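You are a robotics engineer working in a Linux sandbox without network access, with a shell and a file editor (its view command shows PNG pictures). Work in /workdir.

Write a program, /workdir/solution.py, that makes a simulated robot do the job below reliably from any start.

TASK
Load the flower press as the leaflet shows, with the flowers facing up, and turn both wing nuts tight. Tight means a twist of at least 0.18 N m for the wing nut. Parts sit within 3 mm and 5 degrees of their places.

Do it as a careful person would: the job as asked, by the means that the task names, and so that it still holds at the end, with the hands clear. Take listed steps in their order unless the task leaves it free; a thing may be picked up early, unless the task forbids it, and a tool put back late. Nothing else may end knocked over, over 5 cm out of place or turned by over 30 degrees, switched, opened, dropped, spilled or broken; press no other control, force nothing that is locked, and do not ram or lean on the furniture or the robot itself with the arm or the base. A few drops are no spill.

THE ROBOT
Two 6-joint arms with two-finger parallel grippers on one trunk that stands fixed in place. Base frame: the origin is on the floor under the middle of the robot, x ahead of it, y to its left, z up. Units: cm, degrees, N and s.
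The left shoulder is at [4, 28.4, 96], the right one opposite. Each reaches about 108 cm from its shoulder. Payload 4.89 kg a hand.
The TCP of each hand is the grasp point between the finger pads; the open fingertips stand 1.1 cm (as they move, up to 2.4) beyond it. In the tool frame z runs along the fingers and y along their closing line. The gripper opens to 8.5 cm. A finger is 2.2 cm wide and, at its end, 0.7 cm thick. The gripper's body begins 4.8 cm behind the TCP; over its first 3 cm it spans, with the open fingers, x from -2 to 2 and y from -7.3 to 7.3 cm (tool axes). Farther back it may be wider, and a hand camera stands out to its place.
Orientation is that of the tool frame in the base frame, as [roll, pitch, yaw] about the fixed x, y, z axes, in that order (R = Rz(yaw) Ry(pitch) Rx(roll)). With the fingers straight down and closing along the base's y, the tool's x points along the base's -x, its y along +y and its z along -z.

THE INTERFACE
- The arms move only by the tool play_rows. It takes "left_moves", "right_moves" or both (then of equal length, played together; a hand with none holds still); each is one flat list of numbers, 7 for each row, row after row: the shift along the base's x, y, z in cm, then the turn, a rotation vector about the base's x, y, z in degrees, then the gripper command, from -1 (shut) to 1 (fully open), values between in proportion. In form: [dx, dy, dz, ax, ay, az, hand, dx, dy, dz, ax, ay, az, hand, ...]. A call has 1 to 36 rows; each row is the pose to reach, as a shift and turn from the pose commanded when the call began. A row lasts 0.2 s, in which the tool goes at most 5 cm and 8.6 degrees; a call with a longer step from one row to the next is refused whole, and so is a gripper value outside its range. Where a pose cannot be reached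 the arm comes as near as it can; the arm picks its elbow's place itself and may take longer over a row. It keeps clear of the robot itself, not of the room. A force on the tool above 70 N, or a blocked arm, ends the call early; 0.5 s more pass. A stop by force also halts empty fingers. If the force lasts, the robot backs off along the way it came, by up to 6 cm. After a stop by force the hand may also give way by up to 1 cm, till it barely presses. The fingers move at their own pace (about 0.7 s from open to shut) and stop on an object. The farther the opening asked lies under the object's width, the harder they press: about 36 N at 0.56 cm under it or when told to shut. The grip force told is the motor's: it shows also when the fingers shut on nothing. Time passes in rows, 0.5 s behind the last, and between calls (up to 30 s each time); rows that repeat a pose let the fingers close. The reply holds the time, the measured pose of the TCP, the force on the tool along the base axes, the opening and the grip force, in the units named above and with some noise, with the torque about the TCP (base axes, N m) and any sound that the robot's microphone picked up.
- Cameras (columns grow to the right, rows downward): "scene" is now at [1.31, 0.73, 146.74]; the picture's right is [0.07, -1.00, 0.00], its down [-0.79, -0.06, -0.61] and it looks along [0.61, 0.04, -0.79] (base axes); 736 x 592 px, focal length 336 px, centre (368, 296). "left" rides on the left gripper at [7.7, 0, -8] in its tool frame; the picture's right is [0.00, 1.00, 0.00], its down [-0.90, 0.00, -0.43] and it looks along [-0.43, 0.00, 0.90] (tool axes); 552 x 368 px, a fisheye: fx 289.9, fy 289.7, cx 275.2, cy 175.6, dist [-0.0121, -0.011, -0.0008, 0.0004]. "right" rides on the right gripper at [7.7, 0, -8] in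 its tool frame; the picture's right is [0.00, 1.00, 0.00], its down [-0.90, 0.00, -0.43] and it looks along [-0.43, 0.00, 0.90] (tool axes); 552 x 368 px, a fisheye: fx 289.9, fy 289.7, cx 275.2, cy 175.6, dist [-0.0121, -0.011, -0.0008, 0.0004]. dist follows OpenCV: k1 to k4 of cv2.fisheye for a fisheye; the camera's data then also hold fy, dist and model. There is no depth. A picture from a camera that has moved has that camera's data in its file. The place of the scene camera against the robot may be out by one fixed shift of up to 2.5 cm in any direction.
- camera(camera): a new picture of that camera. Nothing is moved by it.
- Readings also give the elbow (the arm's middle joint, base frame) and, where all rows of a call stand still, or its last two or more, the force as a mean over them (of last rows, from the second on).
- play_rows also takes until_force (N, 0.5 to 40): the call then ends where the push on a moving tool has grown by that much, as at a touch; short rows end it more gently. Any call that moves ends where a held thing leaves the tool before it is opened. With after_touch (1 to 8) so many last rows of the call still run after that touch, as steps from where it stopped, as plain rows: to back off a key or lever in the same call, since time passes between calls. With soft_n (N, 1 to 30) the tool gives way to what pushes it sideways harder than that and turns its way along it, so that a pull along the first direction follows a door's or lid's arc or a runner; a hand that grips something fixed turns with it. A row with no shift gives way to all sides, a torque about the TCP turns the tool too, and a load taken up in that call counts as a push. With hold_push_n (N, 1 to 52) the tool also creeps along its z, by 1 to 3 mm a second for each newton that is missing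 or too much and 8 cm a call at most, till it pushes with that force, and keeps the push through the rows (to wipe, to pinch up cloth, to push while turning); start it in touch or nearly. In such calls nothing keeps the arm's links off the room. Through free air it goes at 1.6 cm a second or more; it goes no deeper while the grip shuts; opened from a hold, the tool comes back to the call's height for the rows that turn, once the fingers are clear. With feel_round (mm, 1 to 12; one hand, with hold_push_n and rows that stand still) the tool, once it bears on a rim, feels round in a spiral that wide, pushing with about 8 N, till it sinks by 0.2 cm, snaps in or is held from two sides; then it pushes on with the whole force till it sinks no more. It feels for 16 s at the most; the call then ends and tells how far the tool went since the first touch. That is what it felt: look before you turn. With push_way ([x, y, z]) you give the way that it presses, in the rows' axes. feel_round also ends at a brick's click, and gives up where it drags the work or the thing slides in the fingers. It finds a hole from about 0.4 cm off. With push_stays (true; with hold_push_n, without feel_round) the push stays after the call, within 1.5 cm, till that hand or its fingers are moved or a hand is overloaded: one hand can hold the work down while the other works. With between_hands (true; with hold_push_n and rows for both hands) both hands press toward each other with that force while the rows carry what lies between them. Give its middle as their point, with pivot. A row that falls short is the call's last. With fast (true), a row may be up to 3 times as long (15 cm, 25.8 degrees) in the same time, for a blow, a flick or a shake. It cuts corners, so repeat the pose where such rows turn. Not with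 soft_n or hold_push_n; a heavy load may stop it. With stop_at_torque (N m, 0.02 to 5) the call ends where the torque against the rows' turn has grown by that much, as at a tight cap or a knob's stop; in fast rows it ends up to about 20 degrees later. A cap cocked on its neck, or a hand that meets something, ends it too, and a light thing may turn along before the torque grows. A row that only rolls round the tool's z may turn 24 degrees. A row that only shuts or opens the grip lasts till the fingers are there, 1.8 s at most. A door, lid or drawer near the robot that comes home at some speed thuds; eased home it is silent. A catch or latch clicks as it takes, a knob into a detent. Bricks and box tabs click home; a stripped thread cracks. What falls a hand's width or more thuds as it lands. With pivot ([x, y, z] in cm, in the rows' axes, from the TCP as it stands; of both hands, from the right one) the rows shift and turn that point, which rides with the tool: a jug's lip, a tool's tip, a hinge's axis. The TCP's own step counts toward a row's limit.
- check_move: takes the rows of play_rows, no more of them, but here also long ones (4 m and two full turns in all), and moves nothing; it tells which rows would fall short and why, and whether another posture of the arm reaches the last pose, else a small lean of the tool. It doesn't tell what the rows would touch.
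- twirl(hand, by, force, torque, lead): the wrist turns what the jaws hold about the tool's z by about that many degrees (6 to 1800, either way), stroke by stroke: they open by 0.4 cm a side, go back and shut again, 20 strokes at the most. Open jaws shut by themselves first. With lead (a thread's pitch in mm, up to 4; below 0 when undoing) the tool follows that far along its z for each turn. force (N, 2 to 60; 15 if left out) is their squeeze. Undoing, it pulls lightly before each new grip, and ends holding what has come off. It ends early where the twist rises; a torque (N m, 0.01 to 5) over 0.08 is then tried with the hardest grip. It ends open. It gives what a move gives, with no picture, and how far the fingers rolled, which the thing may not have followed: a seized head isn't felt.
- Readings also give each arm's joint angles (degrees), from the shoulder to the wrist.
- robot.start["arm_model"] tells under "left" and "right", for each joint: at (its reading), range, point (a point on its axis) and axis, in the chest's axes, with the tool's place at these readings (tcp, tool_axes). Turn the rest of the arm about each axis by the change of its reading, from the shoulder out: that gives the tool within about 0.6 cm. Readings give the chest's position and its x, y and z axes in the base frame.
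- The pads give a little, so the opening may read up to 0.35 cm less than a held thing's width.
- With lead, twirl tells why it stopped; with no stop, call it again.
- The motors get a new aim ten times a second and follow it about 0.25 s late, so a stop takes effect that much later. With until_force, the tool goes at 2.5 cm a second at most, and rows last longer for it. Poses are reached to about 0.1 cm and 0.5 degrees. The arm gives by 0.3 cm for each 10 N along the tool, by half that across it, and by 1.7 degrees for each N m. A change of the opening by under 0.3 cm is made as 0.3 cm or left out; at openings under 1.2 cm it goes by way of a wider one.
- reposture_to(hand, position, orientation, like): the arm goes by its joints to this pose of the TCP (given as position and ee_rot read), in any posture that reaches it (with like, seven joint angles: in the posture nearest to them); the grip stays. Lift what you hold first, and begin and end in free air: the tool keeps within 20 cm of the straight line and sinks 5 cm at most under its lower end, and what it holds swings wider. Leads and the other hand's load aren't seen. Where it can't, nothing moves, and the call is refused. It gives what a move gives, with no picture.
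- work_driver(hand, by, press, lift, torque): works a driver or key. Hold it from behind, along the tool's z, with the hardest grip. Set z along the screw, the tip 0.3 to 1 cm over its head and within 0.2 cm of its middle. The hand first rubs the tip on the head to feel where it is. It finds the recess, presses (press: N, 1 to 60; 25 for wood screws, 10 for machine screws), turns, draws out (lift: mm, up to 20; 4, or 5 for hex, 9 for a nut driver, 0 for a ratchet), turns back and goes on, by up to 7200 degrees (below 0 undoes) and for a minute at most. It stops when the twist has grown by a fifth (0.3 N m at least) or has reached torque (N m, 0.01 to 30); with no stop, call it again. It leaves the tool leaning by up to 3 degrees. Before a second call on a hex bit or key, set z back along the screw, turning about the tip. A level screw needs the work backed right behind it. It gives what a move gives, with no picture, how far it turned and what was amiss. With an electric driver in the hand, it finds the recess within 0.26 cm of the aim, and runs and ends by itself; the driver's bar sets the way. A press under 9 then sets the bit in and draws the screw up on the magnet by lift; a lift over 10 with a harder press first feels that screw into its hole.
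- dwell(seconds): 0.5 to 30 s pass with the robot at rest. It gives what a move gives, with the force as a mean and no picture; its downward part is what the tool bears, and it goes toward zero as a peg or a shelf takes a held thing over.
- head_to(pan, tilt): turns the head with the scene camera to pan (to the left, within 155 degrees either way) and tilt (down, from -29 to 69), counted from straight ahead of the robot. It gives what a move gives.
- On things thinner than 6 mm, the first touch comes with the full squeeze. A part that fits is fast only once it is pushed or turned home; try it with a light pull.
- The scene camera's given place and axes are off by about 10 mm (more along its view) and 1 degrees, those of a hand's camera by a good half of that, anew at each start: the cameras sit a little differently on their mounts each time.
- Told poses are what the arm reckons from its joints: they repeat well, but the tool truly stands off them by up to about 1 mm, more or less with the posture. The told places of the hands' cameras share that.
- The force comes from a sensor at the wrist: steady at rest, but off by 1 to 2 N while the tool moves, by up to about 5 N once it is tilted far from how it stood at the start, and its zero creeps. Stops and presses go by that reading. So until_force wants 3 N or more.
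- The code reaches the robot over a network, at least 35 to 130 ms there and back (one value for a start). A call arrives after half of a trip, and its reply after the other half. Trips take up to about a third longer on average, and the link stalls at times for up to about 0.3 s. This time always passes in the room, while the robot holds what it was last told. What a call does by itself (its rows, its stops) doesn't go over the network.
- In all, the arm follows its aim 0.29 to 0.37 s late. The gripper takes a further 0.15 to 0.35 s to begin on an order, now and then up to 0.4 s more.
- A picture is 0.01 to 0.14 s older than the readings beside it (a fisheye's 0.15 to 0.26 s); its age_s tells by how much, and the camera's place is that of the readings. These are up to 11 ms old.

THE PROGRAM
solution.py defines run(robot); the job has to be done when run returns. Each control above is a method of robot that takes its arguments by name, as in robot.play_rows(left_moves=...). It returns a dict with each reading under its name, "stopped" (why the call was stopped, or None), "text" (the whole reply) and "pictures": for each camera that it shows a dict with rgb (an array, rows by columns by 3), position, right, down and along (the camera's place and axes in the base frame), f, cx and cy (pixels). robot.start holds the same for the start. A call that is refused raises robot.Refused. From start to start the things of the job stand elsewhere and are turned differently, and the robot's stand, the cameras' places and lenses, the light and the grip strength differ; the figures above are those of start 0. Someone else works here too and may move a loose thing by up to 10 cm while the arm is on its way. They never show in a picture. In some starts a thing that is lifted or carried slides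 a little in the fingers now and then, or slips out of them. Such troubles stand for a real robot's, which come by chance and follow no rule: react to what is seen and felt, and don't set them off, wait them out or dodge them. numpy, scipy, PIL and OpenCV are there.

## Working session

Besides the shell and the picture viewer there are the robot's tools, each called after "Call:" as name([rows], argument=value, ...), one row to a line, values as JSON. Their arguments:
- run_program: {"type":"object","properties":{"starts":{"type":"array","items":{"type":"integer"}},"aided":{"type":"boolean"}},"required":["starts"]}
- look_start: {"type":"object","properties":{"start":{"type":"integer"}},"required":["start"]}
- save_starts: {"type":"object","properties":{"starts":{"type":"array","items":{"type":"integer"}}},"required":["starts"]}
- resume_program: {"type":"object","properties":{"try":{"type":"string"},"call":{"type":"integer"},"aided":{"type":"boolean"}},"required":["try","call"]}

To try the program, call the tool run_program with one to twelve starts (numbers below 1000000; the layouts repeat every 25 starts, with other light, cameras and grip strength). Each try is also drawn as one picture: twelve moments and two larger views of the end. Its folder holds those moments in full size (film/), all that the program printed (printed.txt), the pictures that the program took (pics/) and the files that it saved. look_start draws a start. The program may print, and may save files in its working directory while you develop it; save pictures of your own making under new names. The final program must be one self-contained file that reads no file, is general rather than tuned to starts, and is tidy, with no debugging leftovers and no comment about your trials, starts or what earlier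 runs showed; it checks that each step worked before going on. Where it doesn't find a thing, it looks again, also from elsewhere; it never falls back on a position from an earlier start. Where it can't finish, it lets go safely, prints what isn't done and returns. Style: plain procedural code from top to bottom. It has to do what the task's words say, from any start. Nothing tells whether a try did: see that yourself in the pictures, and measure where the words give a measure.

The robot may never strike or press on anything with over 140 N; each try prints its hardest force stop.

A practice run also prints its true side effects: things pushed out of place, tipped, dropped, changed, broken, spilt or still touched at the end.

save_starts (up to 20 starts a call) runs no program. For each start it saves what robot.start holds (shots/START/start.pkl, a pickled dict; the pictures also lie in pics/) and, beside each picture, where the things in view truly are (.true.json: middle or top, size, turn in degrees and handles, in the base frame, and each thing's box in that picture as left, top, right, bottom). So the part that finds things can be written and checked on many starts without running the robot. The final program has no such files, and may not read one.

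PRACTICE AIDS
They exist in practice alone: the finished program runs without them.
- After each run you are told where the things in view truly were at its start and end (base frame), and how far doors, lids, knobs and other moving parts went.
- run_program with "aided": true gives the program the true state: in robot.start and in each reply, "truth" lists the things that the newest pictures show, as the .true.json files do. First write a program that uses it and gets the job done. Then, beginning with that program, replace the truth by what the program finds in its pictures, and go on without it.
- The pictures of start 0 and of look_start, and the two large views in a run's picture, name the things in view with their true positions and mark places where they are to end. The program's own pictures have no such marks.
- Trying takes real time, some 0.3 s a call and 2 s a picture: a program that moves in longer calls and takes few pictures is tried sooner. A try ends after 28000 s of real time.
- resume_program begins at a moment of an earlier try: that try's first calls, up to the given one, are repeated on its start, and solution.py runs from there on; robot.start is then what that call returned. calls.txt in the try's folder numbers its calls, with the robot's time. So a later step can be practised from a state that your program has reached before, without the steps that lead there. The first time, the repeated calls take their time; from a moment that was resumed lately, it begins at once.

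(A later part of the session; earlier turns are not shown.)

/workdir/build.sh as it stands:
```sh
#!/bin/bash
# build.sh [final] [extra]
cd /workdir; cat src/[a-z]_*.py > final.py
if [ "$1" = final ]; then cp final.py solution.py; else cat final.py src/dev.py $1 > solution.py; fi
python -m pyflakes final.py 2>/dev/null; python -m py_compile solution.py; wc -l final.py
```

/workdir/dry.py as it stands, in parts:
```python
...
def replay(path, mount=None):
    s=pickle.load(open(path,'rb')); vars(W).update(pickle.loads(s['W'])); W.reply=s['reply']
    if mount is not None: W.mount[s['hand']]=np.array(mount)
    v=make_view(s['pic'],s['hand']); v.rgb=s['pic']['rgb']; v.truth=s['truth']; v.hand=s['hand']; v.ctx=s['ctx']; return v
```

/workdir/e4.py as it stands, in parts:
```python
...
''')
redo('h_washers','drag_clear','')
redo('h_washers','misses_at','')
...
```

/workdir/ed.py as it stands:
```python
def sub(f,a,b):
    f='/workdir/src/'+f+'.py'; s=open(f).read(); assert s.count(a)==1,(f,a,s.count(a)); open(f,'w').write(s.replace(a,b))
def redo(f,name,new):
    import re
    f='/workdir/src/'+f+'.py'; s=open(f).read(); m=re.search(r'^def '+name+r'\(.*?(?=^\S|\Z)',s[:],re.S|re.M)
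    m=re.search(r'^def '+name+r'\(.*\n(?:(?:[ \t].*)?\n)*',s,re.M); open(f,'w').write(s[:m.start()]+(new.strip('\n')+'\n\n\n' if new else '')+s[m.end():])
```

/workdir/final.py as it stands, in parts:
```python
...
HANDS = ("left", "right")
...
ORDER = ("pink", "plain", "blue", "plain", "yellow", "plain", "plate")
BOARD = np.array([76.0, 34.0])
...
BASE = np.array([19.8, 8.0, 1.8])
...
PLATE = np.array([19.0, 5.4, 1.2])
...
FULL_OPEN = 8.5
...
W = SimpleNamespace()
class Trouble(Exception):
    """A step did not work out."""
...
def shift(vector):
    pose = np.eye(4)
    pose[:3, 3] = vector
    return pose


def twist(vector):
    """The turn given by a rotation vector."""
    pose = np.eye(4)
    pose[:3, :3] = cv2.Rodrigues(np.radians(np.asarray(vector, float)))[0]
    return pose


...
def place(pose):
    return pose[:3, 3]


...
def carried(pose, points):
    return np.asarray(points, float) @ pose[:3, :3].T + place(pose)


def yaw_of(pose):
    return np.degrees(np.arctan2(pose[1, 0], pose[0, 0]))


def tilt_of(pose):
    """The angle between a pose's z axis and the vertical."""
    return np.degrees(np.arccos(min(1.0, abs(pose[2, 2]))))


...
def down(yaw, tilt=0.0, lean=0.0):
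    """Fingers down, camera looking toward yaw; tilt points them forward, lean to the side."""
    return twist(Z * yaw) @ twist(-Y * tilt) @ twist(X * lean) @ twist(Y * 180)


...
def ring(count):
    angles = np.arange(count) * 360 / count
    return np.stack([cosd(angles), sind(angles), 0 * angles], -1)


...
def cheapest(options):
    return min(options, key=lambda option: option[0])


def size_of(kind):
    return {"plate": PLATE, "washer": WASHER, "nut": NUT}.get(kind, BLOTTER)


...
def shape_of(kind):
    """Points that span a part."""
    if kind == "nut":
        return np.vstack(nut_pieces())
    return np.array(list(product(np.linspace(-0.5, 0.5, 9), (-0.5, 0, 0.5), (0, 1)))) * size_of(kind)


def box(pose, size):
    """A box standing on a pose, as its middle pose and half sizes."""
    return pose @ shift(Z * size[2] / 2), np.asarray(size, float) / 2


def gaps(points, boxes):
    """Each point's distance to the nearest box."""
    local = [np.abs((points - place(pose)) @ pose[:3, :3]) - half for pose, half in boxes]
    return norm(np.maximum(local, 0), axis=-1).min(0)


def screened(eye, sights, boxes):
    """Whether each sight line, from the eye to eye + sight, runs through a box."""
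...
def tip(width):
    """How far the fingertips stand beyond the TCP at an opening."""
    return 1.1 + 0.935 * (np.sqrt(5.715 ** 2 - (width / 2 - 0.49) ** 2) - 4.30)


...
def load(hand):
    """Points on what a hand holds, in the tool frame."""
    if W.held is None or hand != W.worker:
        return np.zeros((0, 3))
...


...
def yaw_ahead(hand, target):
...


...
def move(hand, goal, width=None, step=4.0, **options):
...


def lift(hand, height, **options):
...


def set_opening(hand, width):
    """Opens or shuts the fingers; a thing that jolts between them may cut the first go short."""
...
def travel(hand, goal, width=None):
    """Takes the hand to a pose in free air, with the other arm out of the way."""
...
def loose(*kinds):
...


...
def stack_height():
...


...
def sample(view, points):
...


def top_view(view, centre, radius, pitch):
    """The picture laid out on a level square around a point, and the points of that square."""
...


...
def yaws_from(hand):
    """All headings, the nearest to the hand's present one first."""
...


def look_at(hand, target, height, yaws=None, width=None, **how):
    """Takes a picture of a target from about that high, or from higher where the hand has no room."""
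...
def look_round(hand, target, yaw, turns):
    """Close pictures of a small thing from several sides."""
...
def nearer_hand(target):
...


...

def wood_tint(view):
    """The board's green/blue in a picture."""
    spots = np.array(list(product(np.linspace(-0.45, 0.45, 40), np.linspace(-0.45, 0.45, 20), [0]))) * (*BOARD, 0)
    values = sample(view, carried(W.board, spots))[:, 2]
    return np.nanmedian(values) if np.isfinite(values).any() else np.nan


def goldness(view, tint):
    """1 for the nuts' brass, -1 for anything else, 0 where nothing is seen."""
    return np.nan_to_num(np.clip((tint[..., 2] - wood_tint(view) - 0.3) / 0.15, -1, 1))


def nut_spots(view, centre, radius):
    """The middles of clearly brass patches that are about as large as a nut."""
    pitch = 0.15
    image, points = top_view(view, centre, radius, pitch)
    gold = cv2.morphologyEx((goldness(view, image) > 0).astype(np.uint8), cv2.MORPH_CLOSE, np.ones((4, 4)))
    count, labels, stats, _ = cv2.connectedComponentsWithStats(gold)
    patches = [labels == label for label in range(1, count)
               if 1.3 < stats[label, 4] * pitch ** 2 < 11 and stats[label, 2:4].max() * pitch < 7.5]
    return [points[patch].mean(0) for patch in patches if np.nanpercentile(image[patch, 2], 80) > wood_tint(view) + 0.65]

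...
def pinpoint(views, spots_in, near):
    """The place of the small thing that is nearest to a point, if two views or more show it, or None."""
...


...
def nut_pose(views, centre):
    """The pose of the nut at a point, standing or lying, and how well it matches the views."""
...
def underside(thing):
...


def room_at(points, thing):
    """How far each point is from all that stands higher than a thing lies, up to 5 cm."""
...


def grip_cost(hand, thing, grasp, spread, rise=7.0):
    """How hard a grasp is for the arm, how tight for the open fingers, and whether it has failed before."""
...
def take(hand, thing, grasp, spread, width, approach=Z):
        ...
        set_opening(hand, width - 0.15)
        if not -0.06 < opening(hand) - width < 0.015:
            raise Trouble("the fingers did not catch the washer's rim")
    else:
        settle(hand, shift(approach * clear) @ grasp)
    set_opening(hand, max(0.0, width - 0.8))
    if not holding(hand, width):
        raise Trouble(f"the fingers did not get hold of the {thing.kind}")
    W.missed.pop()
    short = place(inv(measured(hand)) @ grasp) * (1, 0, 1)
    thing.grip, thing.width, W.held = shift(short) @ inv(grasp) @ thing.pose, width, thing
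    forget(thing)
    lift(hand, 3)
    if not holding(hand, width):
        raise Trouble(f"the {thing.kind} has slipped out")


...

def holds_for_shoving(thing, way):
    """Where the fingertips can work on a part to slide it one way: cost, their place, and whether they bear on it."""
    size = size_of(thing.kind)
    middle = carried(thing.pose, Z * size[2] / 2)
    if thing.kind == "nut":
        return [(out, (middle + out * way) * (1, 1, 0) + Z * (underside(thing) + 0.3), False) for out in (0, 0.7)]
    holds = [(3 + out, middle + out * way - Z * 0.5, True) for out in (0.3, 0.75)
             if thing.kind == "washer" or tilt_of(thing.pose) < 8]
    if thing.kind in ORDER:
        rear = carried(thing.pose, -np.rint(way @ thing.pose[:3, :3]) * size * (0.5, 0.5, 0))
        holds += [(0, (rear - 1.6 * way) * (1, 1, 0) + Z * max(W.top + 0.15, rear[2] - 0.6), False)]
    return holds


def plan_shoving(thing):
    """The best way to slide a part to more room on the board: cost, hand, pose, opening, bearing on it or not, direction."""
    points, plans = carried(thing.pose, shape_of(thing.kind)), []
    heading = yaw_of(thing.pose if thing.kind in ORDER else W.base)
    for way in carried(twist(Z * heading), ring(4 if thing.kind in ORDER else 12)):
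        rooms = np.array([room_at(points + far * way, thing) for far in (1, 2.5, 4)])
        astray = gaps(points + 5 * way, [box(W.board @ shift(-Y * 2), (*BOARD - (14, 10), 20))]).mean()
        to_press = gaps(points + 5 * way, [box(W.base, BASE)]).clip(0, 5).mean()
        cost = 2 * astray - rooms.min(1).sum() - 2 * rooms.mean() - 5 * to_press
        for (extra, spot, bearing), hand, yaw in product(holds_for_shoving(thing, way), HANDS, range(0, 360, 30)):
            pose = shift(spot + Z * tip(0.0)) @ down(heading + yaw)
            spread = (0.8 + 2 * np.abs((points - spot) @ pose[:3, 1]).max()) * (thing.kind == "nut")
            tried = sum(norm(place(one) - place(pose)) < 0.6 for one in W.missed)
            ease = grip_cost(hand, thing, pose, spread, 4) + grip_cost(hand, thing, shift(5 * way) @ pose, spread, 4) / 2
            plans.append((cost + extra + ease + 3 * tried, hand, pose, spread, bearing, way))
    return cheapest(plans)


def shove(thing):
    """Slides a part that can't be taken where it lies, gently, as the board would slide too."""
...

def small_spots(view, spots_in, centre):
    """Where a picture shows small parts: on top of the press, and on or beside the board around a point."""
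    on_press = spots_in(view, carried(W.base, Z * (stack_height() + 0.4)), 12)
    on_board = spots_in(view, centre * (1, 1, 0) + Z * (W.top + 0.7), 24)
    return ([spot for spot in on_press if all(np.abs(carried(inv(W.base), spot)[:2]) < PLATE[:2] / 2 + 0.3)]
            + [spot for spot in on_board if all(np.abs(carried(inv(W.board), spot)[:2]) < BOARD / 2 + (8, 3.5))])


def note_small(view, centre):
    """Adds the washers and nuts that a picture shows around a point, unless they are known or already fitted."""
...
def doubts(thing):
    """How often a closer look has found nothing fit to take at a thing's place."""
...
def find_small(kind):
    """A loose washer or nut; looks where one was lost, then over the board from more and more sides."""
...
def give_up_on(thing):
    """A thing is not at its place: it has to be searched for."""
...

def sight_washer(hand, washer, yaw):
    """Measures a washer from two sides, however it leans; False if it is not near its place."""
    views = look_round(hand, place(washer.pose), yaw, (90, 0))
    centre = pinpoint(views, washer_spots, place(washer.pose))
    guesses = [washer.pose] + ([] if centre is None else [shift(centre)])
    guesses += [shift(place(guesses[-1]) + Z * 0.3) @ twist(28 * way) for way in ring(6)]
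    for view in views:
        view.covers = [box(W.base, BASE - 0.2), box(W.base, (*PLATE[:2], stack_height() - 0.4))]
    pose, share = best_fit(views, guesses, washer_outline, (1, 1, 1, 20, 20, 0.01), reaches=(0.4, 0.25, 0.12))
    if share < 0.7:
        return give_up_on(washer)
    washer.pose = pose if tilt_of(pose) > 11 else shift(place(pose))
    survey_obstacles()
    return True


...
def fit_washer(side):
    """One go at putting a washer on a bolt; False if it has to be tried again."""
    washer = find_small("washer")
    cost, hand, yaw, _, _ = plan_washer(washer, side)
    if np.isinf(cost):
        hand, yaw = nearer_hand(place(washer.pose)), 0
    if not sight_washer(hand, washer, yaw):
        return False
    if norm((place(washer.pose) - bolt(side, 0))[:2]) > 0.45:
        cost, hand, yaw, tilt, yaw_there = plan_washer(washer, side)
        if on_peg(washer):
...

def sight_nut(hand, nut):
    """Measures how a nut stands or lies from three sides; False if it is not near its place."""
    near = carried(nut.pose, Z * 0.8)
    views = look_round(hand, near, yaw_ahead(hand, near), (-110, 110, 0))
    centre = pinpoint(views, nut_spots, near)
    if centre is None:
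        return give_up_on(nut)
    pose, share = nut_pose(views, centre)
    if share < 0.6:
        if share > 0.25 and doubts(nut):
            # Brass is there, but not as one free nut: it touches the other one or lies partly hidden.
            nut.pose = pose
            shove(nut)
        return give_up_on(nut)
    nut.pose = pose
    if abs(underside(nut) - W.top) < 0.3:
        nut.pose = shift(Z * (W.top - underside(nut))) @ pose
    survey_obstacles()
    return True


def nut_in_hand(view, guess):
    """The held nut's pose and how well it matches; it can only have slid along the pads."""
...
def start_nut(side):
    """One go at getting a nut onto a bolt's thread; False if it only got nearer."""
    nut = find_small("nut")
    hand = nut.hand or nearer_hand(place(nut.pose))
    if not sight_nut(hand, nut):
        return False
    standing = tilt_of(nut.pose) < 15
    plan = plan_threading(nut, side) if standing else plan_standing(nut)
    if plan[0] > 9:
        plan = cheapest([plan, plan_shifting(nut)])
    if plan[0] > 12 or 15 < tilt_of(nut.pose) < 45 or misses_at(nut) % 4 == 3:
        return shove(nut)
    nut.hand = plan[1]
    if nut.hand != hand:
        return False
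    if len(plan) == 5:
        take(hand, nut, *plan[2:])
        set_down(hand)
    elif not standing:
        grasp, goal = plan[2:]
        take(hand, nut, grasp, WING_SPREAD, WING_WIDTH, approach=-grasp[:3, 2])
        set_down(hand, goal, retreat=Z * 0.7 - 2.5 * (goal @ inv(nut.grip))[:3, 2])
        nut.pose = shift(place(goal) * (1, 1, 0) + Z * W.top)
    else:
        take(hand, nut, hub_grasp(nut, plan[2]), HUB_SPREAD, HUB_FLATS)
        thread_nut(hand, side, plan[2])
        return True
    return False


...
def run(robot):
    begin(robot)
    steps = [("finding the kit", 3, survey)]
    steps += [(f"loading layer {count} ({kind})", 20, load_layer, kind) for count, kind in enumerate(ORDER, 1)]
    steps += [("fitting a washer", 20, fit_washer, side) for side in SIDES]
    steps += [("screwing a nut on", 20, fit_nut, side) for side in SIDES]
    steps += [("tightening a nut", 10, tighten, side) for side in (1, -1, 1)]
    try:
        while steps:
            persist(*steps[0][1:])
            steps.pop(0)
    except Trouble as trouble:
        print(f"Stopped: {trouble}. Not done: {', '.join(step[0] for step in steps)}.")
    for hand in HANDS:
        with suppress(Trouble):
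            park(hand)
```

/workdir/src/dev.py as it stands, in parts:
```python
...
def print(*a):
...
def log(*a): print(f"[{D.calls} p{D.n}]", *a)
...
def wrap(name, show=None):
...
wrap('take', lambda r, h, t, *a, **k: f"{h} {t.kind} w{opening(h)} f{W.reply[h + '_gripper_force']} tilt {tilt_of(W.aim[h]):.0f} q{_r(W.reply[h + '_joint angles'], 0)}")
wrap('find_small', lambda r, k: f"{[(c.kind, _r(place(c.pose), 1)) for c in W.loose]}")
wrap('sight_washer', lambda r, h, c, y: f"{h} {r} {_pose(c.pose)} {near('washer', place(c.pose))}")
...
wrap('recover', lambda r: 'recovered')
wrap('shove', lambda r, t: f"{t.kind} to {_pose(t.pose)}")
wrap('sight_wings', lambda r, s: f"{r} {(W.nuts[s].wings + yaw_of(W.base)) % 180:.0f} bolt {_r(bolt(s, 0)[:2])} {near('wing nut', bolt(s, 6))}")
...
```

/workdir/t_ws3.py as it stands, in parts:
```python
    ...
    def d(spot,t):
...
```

View /workdir/m2.png

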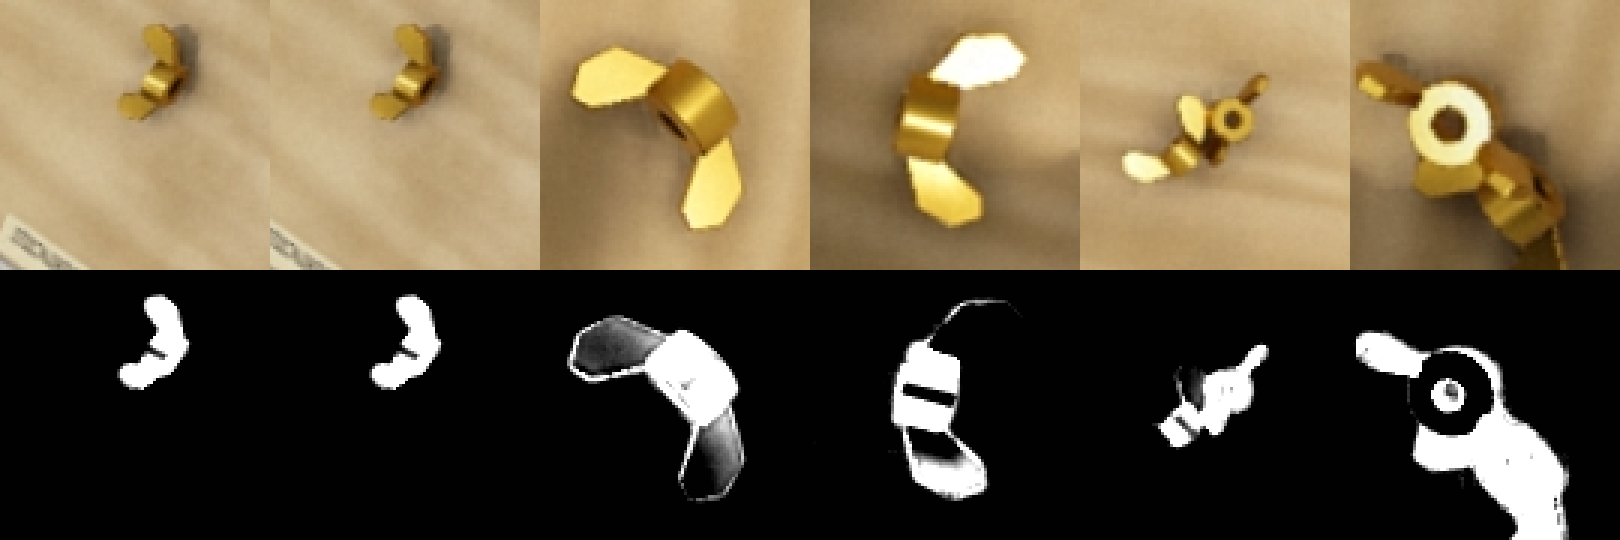

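View /workdir/m.png

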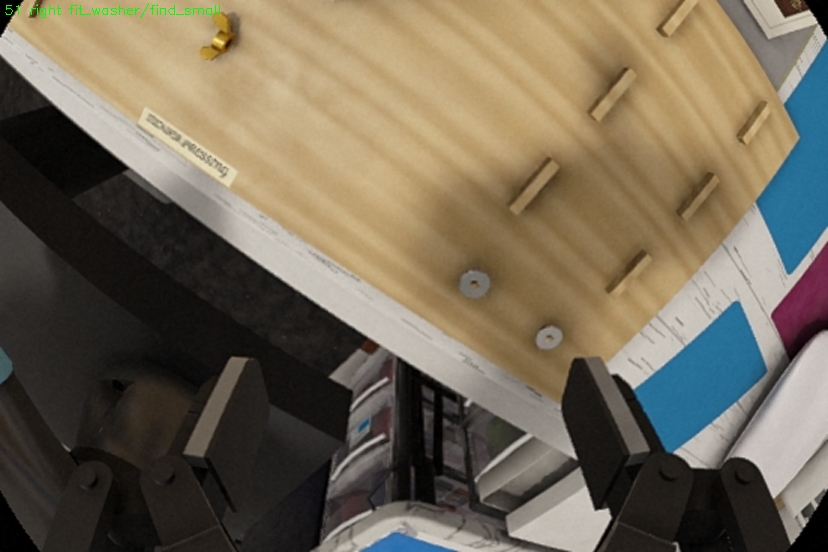

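```bash
cd /workdir && sed -n '328,333p;368,373p' runs/045_start319/trace.txt | cut -c1-210; echo; grep -B5 -A6 "does not lie" runs/045_start315/log.txt | cut -c1-160; echo; awk '/fit_washer 1 -> True/{p=1} p{print} /start_nut -1 -> True/{exit}' runs/045_start313/log.txt | grep -v "find_small\|recover rec" | cut -c1-150
```

```text
328 4.9s 752.5 sight_nut/shove [('right_moves', 13)] [44.82, -21.33, 81.61] [-179.9, -0.1, 144.1] [-0.8, 0.9, 0.1] [-0.13, -0.1, 0.01] 2.75 0.0 
329 3.5s 757.2 sight_nut/shove [('right_moves', 20), ('until_force', 4)] [44.85, -21.33, 78.07] [-179.9, -0.1, 144.1] [-0.8, 0.8, 0.4] [-0.14, -0.13, 0.02] 2.75 0.0 
330 15.3s 759.2 sight_nut/shove [('right_moves', 4)] [44.84, -21.33, 78.09] [-179.9, -0.1, 144.1] [-1.1, 0.4, 1.0] [-0.08, -0.13, 0.02] 0.88 28.4 
331 11.4s 760.2 sight_nut/shove [('right_moves', 15), ('until_force', 5)] [44.86, -21.35, 78.09] [-179.9, -0.1, 144.1] [-0.2, 0.4, -0.1] [-0.06, -0.05, 0.03] 0.88 28.7 stopped in row 2 (right hand): the force o
332 4.6s 762.1 sight_nut/shove [('right_moves', 4)] [44.86, -21.34, 78.09] [-179.9, -0.1, 144.1] [-0.5, 0.7, -0.3] [-0.1, -0.08, 0.04] 2.75 0.0 
333 1.5s 763.5 sight_nut/shove [('right_moves', 4)] [44.85, -21.34, 82.02] [-179.9, -0.1, 144.1] [-0.8, 0.4, -0.1] [-0.06, -0.11, 0.02] 2.75 0.1 
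368 4.3s 848.3 sight_nut/shove [('right_moves', 9)] [45.09, -20.64, 80.85] [179.9, 0.0, 174.8] [-1.0, 1.0, 0.4] [-0.14, -0.13, 0.03] 3.93 0.1 
369 7.3s 852.3 sight_nut/shove [('right_moves', 17), ('until_force', 4)] [45.05, -20.63, 77.98] [179.9, 0.0, 174.8] [-0.9, 0.5, 0.3] [-0.07, -0.13, 0.02] 3.93 0.1 
370 52.9s 858.5 sight_nut/shove [('right_moves', 4)] [45.05, -20.62, 78.03] [179.8, 0.0, 174.8] [-0.1, 0.7, 1.7] [-0.03, -0.13, 0.01] 1.51 28.9 
371 7.6s 859.5 sight_nut/shove [('right_moves', 15), ('until_force', 5)] [45.03, -20.6, 78.0] [179.9, -0.1, 174.8] [-0.5, 0.4, 0.2] [-0.06, -0.09, 0.01] 1.51 28.8 stopped in row 2 (right hand): the force on the
372 6.2s 861.4 sight_nut/shove [('right_moves', 4)] [45.03, -20.6, 77.93] [179.8, -0.1, 174.8] [-0.9, 0.6, 0.4] [-0.08, -0.12, 0.01] 3.89 0.0 
373 1.7s 862.8 sight_nut/shove [('right_moves', 4)] [45.07, -20.61, 81.98] [179.8, 0.0, 174.8] [-0.8, 0.3, -0.5] [-0.06, -0.11, 0.01] 3.89 0.1 

[109 p34] load_layer blue -> True at 275.2
[112 p35] sight_card left plain True [49.33, 26.06, 76.05] y-45.67 t0.0 no truth
[118 p35] take left plain w5.4 f30.4 tilt 0 q[3.0, 15.0, 0.0, 130.0, 145.0, 90.0, -43.0]
[120 p36] check_grip plain d[-0.01, -0.06, -0.07] [-0.0, -0.1, 0.2] world [68.84, 11.5, 84.11] y-33.54 t0.4 no truth
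[124 p37] check_grip plain d[0.03, 0.01, -0.07] [-0.0, -0.1, -0.1] world [64.94, 14.15, 80.38] y-124.02 t0.3 no truth
Trying again: the plain layer does not lie on the stack
[132 p38] recover recovered
[134 p39] spot_card plain True [64.71, 14.03, 78.51] y-122.90 t6.7 no truth
[139 p39] press_flat True [64.91, 14.21, 78.35]
[139 p39] load_layer plain -> True at 359.8
[141 p40] sight_card left yellow True [55.27, 32.01, 76.07] y-45.74 t0.0 no truth
[149 p40] take left yellow w5.4 f30.5 tilt 0 q[-5.0, 19.0, 0.0, 124.0, 143.0, 90.0, -51.0]

[284 p67] fit_washer 1 -> True at 649.8
[292 p70] nut_pose [69.38, -7.95, 75.71] y-59.26 t89.6 mid[68.57, -8.43, 75.71] roll -16 q0.95 no truth
[292 p70] plan_standing 0.8 right goal [64.29, -7.86, 75.23] y0.00 t22.0
[299 p70] take right nut w0.97 f14.6 tilt 19 q[14.0, 36.0, 0.0, 103.0, 154.0, 79.0, 14.0]
[304 p70] start_nut -1 -> False at 697.1
[311 p73] nut_pose [63.18, -7.73, 75.43] y128.82 t74.7 mid[63.89, -7.16, 75.68] roll 1 q0.55 no truth
[311 p73] start_nut -1 -> False at 716.8
[320 p77] nut_pose [63.14, -7.71, 75.51] y127.91 t75.8 mid[63.86, -7.14, 75.74] roll -0 q0.55 no truth
[327 p77] shove nut to [63.25, -7.99, 75.51] y127.91 t75.8
[327 p77] start_nut -1 -> False at 763.0
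[336 p81] nut_pose [61.87, -5.57, 75.71] y23.76 t89.8 mid[62.24, -6.43, 75.71] roll 19 q0.55 no truth
[342 p81] shove nut to [61.64, -5.25, 75.71] y23.76 t89.8
[342 p81] start_nut -1 -> False at 800.1
[354 p86] nut_pose [61.98, -4.71, 75.01] y72.91 t0.0 mid[61.98, -4.71, 75.95] roll 0 q0.89 no truth
[354 p86] plan_threading (np.float64(0.5317267866389106), 'left', 202.5)
[361 p86] take left nut w1.4 f16.3 tilt 0 q[29.0, 43.0, 0.0, 81.0, 124.0, 90.0, -55.0]
[363 p87] nut_in_hand q0.88
[363 p87] check_grip nut d[-0.0, 0.0, -0.0] [-0.0, 0.0, 0.0] world [72.14, 0.17, 83.05] y-11.20 t0.2 no truth
[368 p87] upward_force -0.1 z84.46 nut [74.44, 8.69, 81.79] y-137.70 t0.3
[374 p87] upward_force -2.8 z84.02 nut [74.51, 8.66, 81.35] y37.40 t0.2
[377 p87] start_nut -1 -> True at 880.7
```

```bash
cd /workdir && for s in 313 314 318 321 322; do echo == $s; grep -B1 "left the tool" runs/045_start$s/trace.txt | cut -c1-200 | grep -v "^--"; done
```

```text
== 313
231 12.4s 533.2 fit_washer/take [('right_moves', 4)] [76.46, -23.56, 78.12] [179.7, -34.8, -157.7] [0.3, 0.4, 0.6] [-0.08, -0.02, 0.02] 2.04 24.3 
232 5.3s 534.4 fit_washer/take [('right_moves', 3)] [76.42, -23.48, 81.04] [179.7, -34.7, -157.6] [-0.1, -0.3, -0.3] [-0.03, 0.0, 0.0] 0.92 0.0 stopped in row 3 (right hand): the held thing left the t
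== 314
97 4.0s 240.7 load_layer/take [('right_moves', 3)] [58.19, -58.41, 80.66] [-179.8, -0.2, 89.8] [-0.2, 0.3, -0.7] [-0.04, -0.03, -0.01] 5.4 37.1 
98 10.6s 245.2 thread_card/sight_base [('right_moves', 18)] [67.5, -32.99, 87.54] [179.8, 11.9, 178.6] [-0.3, -0.4, 0.2] [0.05, -0.06, 0.02] 4.29 0.1 stopped in row 18 (right hand): the held thing lef
== 318
174 7.0s 393.4 load_layer/take [('right_moves', 4)] [39.81, -65.48, 78.36] [179.8, -0.2, -90.0] [0.0, 0.8, 1.5] [0.18, 0.13, 0.04] 5.4 23.6 
175 4.7s 394.9 load_layer/take [('right_moves', 3)] [39.86, -65.5, 81.37] [179.8, -0.2, -90.0] [-0.1, 0.4, 0.3] [-0.02, -0.01, 0.0] 4.61 0.1 stopped in row 3 (right hand): the held thing left the tool
269 2.3s 601.0 start_nut/take [('right_moves', 3)] [36.84, -40.85, 81.0] [-163.2, 16.8, -59.7] [0.5, 0.8, -0.7] [-0.05, 0.05, -0.03] 0.85 18.6 
270 5.5s 603.0 start_nut/set_down [('right_moves', 15)] [38.83, -31.17, 84.93] [167.2, -16.3, -65.5] [0.0, -0.5, 1.5] [0.19, -0.05, -0.02] 0.2 0.1 stopped in row 8 (right hand): the held thing left th
== 321
261 3.4s 582.1 fit_washer/take [('right_moves', 3)] [81.82, -29.8, 81.04] [179.8, -35.2, 112.1] [-1.4, 1.4, -0.1] [-0.18, -0.13, -0.08] 2.04 38.4 
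262 5.9s 584.3 thread_washer/sight_base [('right_moves', 15)] [71.49, -2.87, 85.56] [177.5, -10.5, 126.1] [0.2, 0.0, -1.2] [0.04, 0.06, 0.01] 1.23 0.1 stopped in row 9 (right hand): the held thing lef
278 12.0s 626.6 fit_washer/take [('left_moves', 3)] [74.89, -9.49, 77.38] [180.0, -44.8, -99.0] [0.0, 1.0, 1.7] [-0.32, 0.08, -0.06] 3.0 0.1 
279 24.1s 629.4 fit_washer/take [('left_moves', 4)] [74.95, -9.48, 77.42] [179.8, -44.6, -98.9] [0.4, 0.8, 0.0] [-0.31, 0.11, -0.06] 2.04 3.8 stopped in row 4 (left hand): the held thing left the tool
== 322
128 3.9s 339.4 load_layer/take [('right_moves', 3)] [57.1, 18.24, 80.63] [-179.8, -0.3, -45.0] [-0.1, 0.4, 0.3] [-0.07, 0.0, 0.02] 5.39 35.2 
129 8.8s 343.6 thread_card/sight_base [('right_moves', 22)] [66.22, 10.06, 85.29] [179.8, -0.3, -163.6] [-0.1, -0.1, 0.8] [0.0, 0.01, 0.02] 4.59 0.0 stopped in row 18 (right hand): the held thing left
149 8.3s 388.6 load_layer/thread_card [('right_moves', 18)] [81.96, 0.69, 85.55] [-179.9, -16.1, -55.4] [0.9, -0.6, 1.5] [0.12, 0.19, -0.01] 5.39 35.3 
150 3.9s 389.7 load_layer/thread_card [('right_moves', 3)] [82.02, 0.73, 84.08] [-179.7, -16.1, -55.5] [0.8, -0.5, 2.1] [0.12, 0.17, -0.01] 4.4 0.0 stopped in row 3 (right hand): the held thing left t
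316 8.8s 761.9 start_nut/take [('right_moves', 4)] [67.95, -11.47, 77.62] [179.6, -0.2, -157.3] [0.9, 0.7, 1.5] [-0.12, 0.14, 0.03] 1.4 25.0 
317 3.8s 763.0 start_nut/take [('right_moves', 3)] [67.97, -11.48, 80.67] [179.6, -0.2, -157.3] [0.5, 1.2, 1.2] [-0.17, 0.06, -0.01] 0.59 0.1 stopped in row 3 (right hand): the held thing left the too
440 3.0s 1043.6 start_nut/take [('right_moves', 3)] [68.22, 4.09, 81.0] [179.8, -0.2, -113.1] [0.7, 1.7, 1.6] [-0.25, 0.11, 0.0] 0.99 21.1 
441 8.6s 1048.7 start_nut/set_down [('right_moves', 22)] [69.32, -13.16, 80.13] [179.0, 1.4, 115.3] [0.5, 0.7, 2.4] [-0.11, 0.09, 0.0] 0.28 0.0 stopped in row 22 (right hand): the held thing left the 
```

```bash
cd /workdir && cat > /tmp/e3.py <<'EOF'
from ed import *
redo('d_small', 'wood_tint', '''def wood_in(view):
    """Samples of the board in a picture."""
    spots = np.array(list(product(np.linspace(-0.45, 0.45, 40), np.linspace(-0.45, 0.45, 20), [0]))) * (*BOARD, 0)
    values = sample(view, carried(W.board, spots))
    return values[np.isfinite(values[:, 0])] if np.isfinite(values).any() else values


def wood_tint(view):
    return np.median(wood_in(view)[:, 2])
''')
redo('d_small', 'goldness', '''def goldness(view, tint):
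    """1 for the nuts' brass, -1 for anything else, about 0 where nothing is seen or glare hides the colour."""
    to_red = np.array([1, 2 / 3, 1 / 3])
    glare = tint @ to_red > max(np.log(242), np.percentile(wood_in(view) @ to_red, 90) + 0.06)
    return np.nan_to_num(np.clip((tint[..., 2] - wood_tint(view) - 0.3) / 0.15, 1.1 * glare - 1, 1))


def brass_round(views, centre):
    """The points of space round a place that no view shows to be anything but brass."""
    steps = np.arange(-4.5, 4.6, 0.15)
    points = centre + np.array(list(product(steps, steps, [0])))[:, None] + np.linspace(-0.8, 0.8, 7)[:, None] * Z
    gold = np.array([goldness(view, sample(view, points)) for view in views])
    return points[(gold.min(0) >= 0) & (gold.sum(0) > 1.05)]
''')
redo('h_washers', 'small_spots', '''def small_spots(view, spots_in, centre):
    """Where a picture shows small parts: on top of the press, and on or beside the board around a point."""
    eye, stack = place(view.pose), box(W.base, (*PLATE[:2], stack_height()))
    on_press = spots_in(view, carried(W.base, Z * (stack_height() + 0.4)), 12)
    on_board = spots_in(view, centre * (1, 1, 0) + Z * (W.top + 0.7), 24)
    return ([spot for spot in on_press if all(np.abs(carried(inv(W.base), spot)[:2]) < PLATE[:2] / 2 + 0.3)]
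            + [spot for spot in on_board if all(np.abs(carried(inv(W.board), spot)[:2]) < BOARD / 2 + (8, 3.5))
               and not screened(eye, spot - eye, [stack])])
''')
redo('h_washers', 'find_small', '''def find_small(kind, left):
    """A loose washer or nut; looks where one was lost, then over the board till it knows of all that are left."""
    lost = [place(thing.pose) for thing in loose(kind) if thing.lost]
    W.loose = [thing for thing in W.loose if not (thing.lost and thing.kind == kind)]
    spots = [(14, -8, 0), (-14, -8, 0), (0, 10, 0), (28, 8, 0), (-28, 8, 0), (28, -12, 0), (-28, -12, 0)]
    for count, target in enumerate(lost + list(carried(W.board, spots)), -len(lost)):
        if count >= 0 and any(doubts(thing) < 3 for thing in loose(kind)) and (len(loose(kind)) >= left or count > 2):
            break
        hand = nearer_hand(target)
        with suppress(Trouble):
            note_small(look_at(hand, target, 28, yaws_from(hand) + 45, FULL_OPEN), target)
    if not loose(kind):
        raise Trouble(f"no loose {kind} is in sight")
    return min(loose(kind), key=lambda thing: 100 * doubts(thing) + norm(place(thing.pose) - place(W.aim[W.worker])))
''')
sub('h_washers', 'find_small("washer")', 'find_small("washer", 2 - len(W.washers))')
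sub('i_nuts', 'find_small("nut")', 'find_small("nut", 2 - len(W.nuts))')
sub('dev', "wrap('find_small', lambda r, k:", "wrap('find_small', lambda r, k, n:")
sub('dev', "wrap('shove', lambda r, t: f\"{t.kind} to", "wrap('shove', lambda r, t, h=None: f\"{t.kind} {'' if h is None else 'HEAP '}to")
redo('i_nuts', 'sight_nut', '''def sight_nut(hand, nut):
    """Measures how a nut stands or lies from three sides, and what is near it; False if it is not free at its place."""
    near = carried(nut.pose, Z * 0.8)
    views = look_round(hand, near, yaw_ahead(hand, near), (-110, 110, 0))
    centre = pinpoint(views, nut_spots, near)
    if centre is None:
        return give_up_on(nut)
    pose, share = nut_pose(views, centre)
    if share < 0.65:
        heap = brass_round(views, centre)
        if len(heap) > 150 and doubts(nut):
            # Brass is there, but not as one free nut: it touches the other one or lies partly hidden.
            nut.pose = pose
            shove(nut, heap)
        return give_up_on(nut)
    nut.pose = pose
    if abs(underside(nut) - W.top) < 0.3:
        nut.pose = shift(Z * (W.top - underside(nut))) @ pose
    for view in views:
        note_small(view, centre)
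    return True
''')
sub('f_grip', '''    W.missed.pop()
''', '''    W.missed = []
''')
redo('f_grip', 'holds_for_shoving', '''def holds_for_shoving(thing, way, heap):
    """Where the fingertips can work on a part to slide it one way: cost, their place, and whether they bear on it."""
    size = size_of(thing.kind)
    middle = carried(thing.pose, Z * size[2] / 2)
    if heap is not None:
        ahead = (heap - heap.mean(0)) @ way
        end = heap[ahead > ahead.max() - 1.2].mean(0) + 0.5 * way
        return [(-6 * ahead.max(), end * (1, 1, 0) + Z * max(W.top + 0.2, heap[:, 2].min()), False)]
    if thing.kind == "nut":
        return [(out, (middle + out * way) * (1, 1, 0) + Z * (underside(thing) + 0.3), False) for out in (0, 0.7)]
    holds = [(3 + out, middle + out * way - Z * 0.5, True) for out in (0.3, 0.75)
             if thing.kind == "washer" or tilt_of(thing.pose) < 8]
    if thing.kind in ORDER:
        rear = carried(thing.pose, -np.rint(way @ thing.pose[:3, :3]) * size * (0.5, 0.5, 0))
        holds += [(0, (rear - 1.6 * way) * (1, 1, 0) + Z * max(W.top + 0.15, rear[2] - 0.6), False)]
    return holds
''')
redo('f_grip', 'plan_shoving', '''def plan_shoving(thing, heap):
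    """The best way to slide a part to more room on the board: cost, hand, pose, opening, bearing on it or not, direction."""
    points, plans = carried(thing.pose, shape_of(thing.kind)) if heap is None else heap, []
    heading = yaw_of(thing.pose if thing.kind in ORDER else W.base)
    for way in carried(twist(Z * heading), ring(4 if thing.kind in ORDER else 12)):
        rooms = np.array([room_at(points + far * way, thing) for far in (1, 2.5, 4)])
        astray = gaps(points + 5 * way, [box(W.board @ shift(-Y * 2), (*BOARD - (14, 10), 20))]).mean()
        to_press = gaps(points + 5 * way, [box(W.base, BASE)]).clip(0, 5).mean()
        cost = 2 * astray - rooms.min(1).sum() - 2 * rooms.mean() - 5 * to_press
        for (extra, spot, bearing), hand, yaw in product(holds_for_shoving(thing, way, heap), HANDS, range(0, 360, 30)):
            pose = shift(spot + Z * tip(0.0)) @ down(heading + yaw)
            along, across, _ = np.abs((points - spot) @ pose[:3, :3]).T
            spread = min(FULL_OPEN, 0.8 + 2 * across[along < 1.5].max(initial=0)) * (thing.kind == "nut")
            tried = sum(norm(place(one) - place(pose)) < 0.6 for one in W.missed)
            ease = grip_cost(hand, thing, pose, spread, 4) + grip_cost(hand, thing, shift(5 * way) @ pose, spread, 4) / 2
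            plans.append((cost + extra + ease + 3 * tried + spread, hand, pose, spread, bearing, way))
    return cheapest(plans)
''')
redo('f_grip', 'shove', '''def shove(thing, heap=None):
    """Slides a part that can't be taken where it lies, gently, as the board would slide too.

    A nut is pinched and lifted a little for that; of two in a heap, the one at its end.
    """
    cost, hand, pose, spread, bearing, way = plan_shoving(thing, heap)
    if np.isinf(cost):
        give_up_on(thing)
        raise Trouble(f"the {thing.kind} is out of reach")
    W.missed.append(pose)
    highest = carried(thing.pose, shape_of(thing.kind))[:, 2].max()
    travel(hand, shift(Z * (highest + tip(0.0) + 1.5 - pose[2, 3])) @ pose, spread)
    if move(hand, pose, step=0.2, until_force=4):
        lift(hand, -0.1 if bearing else 0.1)
    set_opening(hand, 0.0)
    rise = 0.6 * (thing.kind == "nut")
    lift(hand, rise)
    move(hand, shift(5 * way) @ W.aim[hand], step=0.4, until_force=5)
    lift(hand, -0.7 * rise, step=0.2)
    thing.pose = shift((place(W.aim[hand]) - place(pose)) * (0.8, 0.8, 0)) @ thing.pose
    set_opening(hand, spread)
    lift(hand, 4)
    return False
''')
sub('z_run', '"fitting a washer", 20', '"fitting a washer", 30')
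sub('z_run', '"screwing a nut on", 20', '"screwing a nut on", 30')
EOF
PYTHONPATH=. python /tmp/e3.py; ./build.sh
cat > t_nq.py <<'EOF'
"""old vs new nut_pose score on recorded sightings"""
exec(open('dry.py').read())
import glob,re
from multiprocessing import Pool
def one(d):
    out=[]
    for l in open(d+'/log.txt'):
        m=re.match(r'\[\d+ p(\d+)\] nut_pose (\[.*?\]) y(\S+) t(\S+) mid(\[.*?\]) .* q(\S+)',l)
        if not m: continue
        n=int(m[1]); vs=[replay(f'{d}/p{k:03d}.pkl') for k in (n-2,n-1,n)]
        vs=[v for v in vs if v.ctx[-1]=='sight_nut']
        near=np.array(eval(m[5])); c=pinpoint(vs,nut_spots,near)
        if c is None: out.append(f'{m[6]}->none'); continue
        p,q=nut_pose(vs,c); out.append(f"{m[6]}->{q:.2f}"+(f"(d{norm(carried(p,Z*.94)-near):.2f})" if norm(carried(p,Z*.94)-near)>.06 else '')+(f"[h{len(brass_round(vs,c))}]" if q<.8 else ''))
    return d[5:]+' '+' '.join(out)
with Pool(2) as P:
    for l in P.imap(one, sorted(glob.glob('runs/04[45]*'))): print(l,flush=True)
EOF
time python t_nq.py
```

```text
2093 final.py
044_start300 0.95->0.95 0.96->0.96 0.97->0.97 0.96->0.96 0.95->0.94
044_start301 0.70->0.70[h1575] 0.97->0.97 0.96->0.97 0.95->0.95 0.46->0.77(d0.68)[h663] 0.48->0.81(d0.51) 0.95->0.95
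044_start302 0.95->0.96 0.95->0.95 0.93->0.95 0.94->0.94 0.96->0.96
044_start303 0.95->0.95 0.94->0.94 0.95->0.95 0.95->0.95 0.94->0.94
044_start304 0.96->0.97 0.95->0.95 0.93->0.93 0.95->0.95
044_start305 0.97->0.97 0.39->0.39[h1486] 0.38->0.35(d0.17)[h1440] 0.95->0.96 0.92->0.96 0.96->0.96 0.96->0.96
044_start306 0.96->0.96 0.96->0.96 0.96->0.96 0.95->0.96 0.97->0.97
044_start307 0.94->0.95 0.95->0.96 0.76->0.90 0.77->0.92 0.86->0.87
044_start308 0.95->0.95 0.95->0.95 0.95->0.95 0.95->0.95
044_start309 0.79->0.93 0.95->0.96 0.96->0.96 0.96->0.96
044_start310 0.96->0.96 0.96->0.96 0.96->0.96 0.95->0.95
044_start311 
045_start312 0.96->0.96 0.96->0.96 0.97->0.97 0.95->0.95
045_start313 0.95->0.95 0.55->0.56[h1348] 0.55->0.55[h1386] 0.55->0.56[h1024] 0.89->0.88 0.94->0.94
045_start314 0.94->0.95 0.95->0.95 0.95->0.96 0.94->0.94
045_start315 0.97->0.97 0.95->0.95 0.93->0.93 0.80->0.90 0.94->0.94
045_start316 0.97->0.97 0.95->0.95 0.95->0.95 0.95->0.95
045_start317 0.93->0.93 0.96->0.96 0.95->0.95
045_start318 0.95->0.95 0.95->0.95 0.95->0.95 0.95->0.95 0.96->0.96 0.96->0.96
045_start319 0.66->0.90 0.48->0.55(d1.00)[h1425] 0.48->0.48[h1374] 0.44->0.41(d0.44)[h1370] 0.47->0.47[h1493] 0.46->0.46[h1486] 0.39->0.39[h1504] 0.45->0.45[h1468] 0.46->0.46[h1398] 0.44->0.44[h1472] 0.52->0.52[h1505] 0.48->0.49[h1416] 0.48->0.48[h1393] 0.62->0.62[h1329] 0.95->0.95 0.47->0.47[h1255] 0.56->0.55[h1532]
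045_start320 0.82->0.82 0.96->0.96 0.94->0.94 0.95->0.95
045_start321 0.70->0.84 0.95->0.95 0.94->0.95 0.95->0.95
045_start322 0.98->0.98 0.95->0.95 0.95->0.95 0.96->0.96 0.96->0.96
045_start336 0.76->0.89 0.82->0.93 0.95->0.96 0.96->0.96 0.96->0.96 0.95->0.95 0.97->0.97
real	0m38.903s
user	1m12.969s
sys	0m1.003s
```

```bash
cd /workdir && cat > t_gl.py <<'EOF'
exec(open('dry.py').read())
import glob,re
from multiprocessing import Pool
def one(d):
    worst=(0,0); top=0
    for p in sorted(glob.glob(d+'/p*.pkl'))[45::2][:40]:
        c=pickle.load(open(p,'rb'))
        if c['ctx'][-1] not in ('find_small','sight_nut','sight_washer'): continue
        v=replay(p); im,pts=top_view(v,place(W.board),40,0.2)
        on=(np.abs(carried(inv(W.board),pts)[...,:2])<BOARD/2-0.5).all(-1)
        g=goldness(v,im); m=((np.abs(g-0.1)<1e-4)&on).astype(np.uint8)
        n,lab,st,_=cv2.connectedComponentsWithStats(m)
        if n>1: worst=max(worst,(st[1:,4].max()*.04,int(p[-7:-4])))
        top=max(top,np.exp(np.percentile(wood_in(v)@np.array([1,2/3,1/3]),90))-6)
    return f"{d[5:]} {worst[0]:.1f} p{worst[1]} wood90 {top:.0f}"
with Pool(2) as P:
    o=P.map(one, sorted(glob.glob('runs/04[0145]*')))
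print('\n'.join(' | '.join(o[i:i+3]) for i in range(0,len(o),3)))
EOF
time python t_gl.py
```

```text
040_start212 0.0 p0 wood90 0 | 040_start213 7.4 p78 wood90 255 | 040_start214 5.5 p74 wood90 213
040_start215 2.0 p62 wood90 205 | 040_start216 0.2 p54 wood90 194 | 040_start217 4.2 p76 wood90 220
040_start218 4.0 p116 wood90 219 | 040_start219 1.0 p64 wood90 231 | 040_start220 0.5 p56 wood90 221
040_start221 4.8 p64 wood90 253 | 040_start222 2.4 p112 wood90 221 | 040_start223 5.8 p60 wood90 227
041_start224 57.9 p50 wood90 216 | 041_start225 0.0 p0 wood90 0 | 041_start226 52.7 p50 wood90 255
041_start227 0.0 p0 wood90 0 | 041_start228 0.4 p70 wood90 213 | 041_start229 0.0 p0 wood90 0
041_start230 0.0 p0 wood90 0 | 041_start231 0.2 p70 wood90 227 | 041_start232 29.6 p68 wood90 219
041_start233 31.2 p68 wood90 245 | 041_start234 0.0 p0 wood90 0 | 041_start235 0.4 p50 wood90 218
044_start300 0.9 p60 wood90 197 | 044_start301 4.7 p86 wood90 218 | 044_start302 2.8 p60 wood90 221
044_start303 9.6 p62 wood90 220 | 044_start304 1.6 p68 wood90 194 | 044_start305 2.4 p58 wood90 224
044_start306 2.4 p60 wood90 229 | 044_start307 5.9 p60 wood90 209 | 044_start308 5.3 p64 wood90 203
044_start309 1.4 p68 wood90 187 | 044_start310 3.1 p72 wood90 218 | 044_start311 0.0 p0 wood90 0
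045_start312 1.3 p84 wood90 209 | 045_start313 2.6 p74 wood90 217 | 045_start314 7.0 p70 wood90 244
045_start315 1.0 p76 wood90 191 | 045_start316 2.6 p64 wood90 218 | 045_start317 8.2 p72 wood90 221
045_start318 0.5 p66 wood90 204 | 045_start319 17.6 p80 wood90 223 | 045_start320 0.0 p86 wood90 206
045_start321 4.9 p62 wood90 227 | 045_start322 0.0 p64 wood90 186 | 045_start336 3.8 p66 wood90 235
real	0m32.076s
user	0m55.461s
sys	0m4.913s
```

```bash
cd /workdir && cat > /tmp/a.py <<'EOF'
exec(open('dry.py').read())
import glob
ims=[]
def add(p):
    v=replay(p); g=goldness(v,v.tint); im=v.rgb[...,::-1].copy(); o=im.copy(); o[np.abs(g-.1)<1e-4]=(255,0,0); o[g>.11]=(0,0,255); ims.append(np.vstack([im,o]))
add('runs/045_start319/p080.pkl'); add('runs/044_start303/p062.pkl')
best=(0,'')
for d in ('040_start213','040_start221','045_start314'):
  for p in sorted(glob.glob(f'runs/{d}/p*.pkl'))[45:]:
    c=pickle.load(open(p,'rb'))
    if c['ctx'][-1] not in ('find_small','sight_nut'): continue
    v=replay(p); best=max(best,(np.percentile(wood_in(v)@np.array([1,2/3,1/3]),90),p))
print(best); add(best[1])
cv2.imwrite('m.png',np.hstack(ims))
EOF
python /tmp/a.py
```

```text
(np.float64(5.521976518630981), 'runs/040_start213/p058.pkl')
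```

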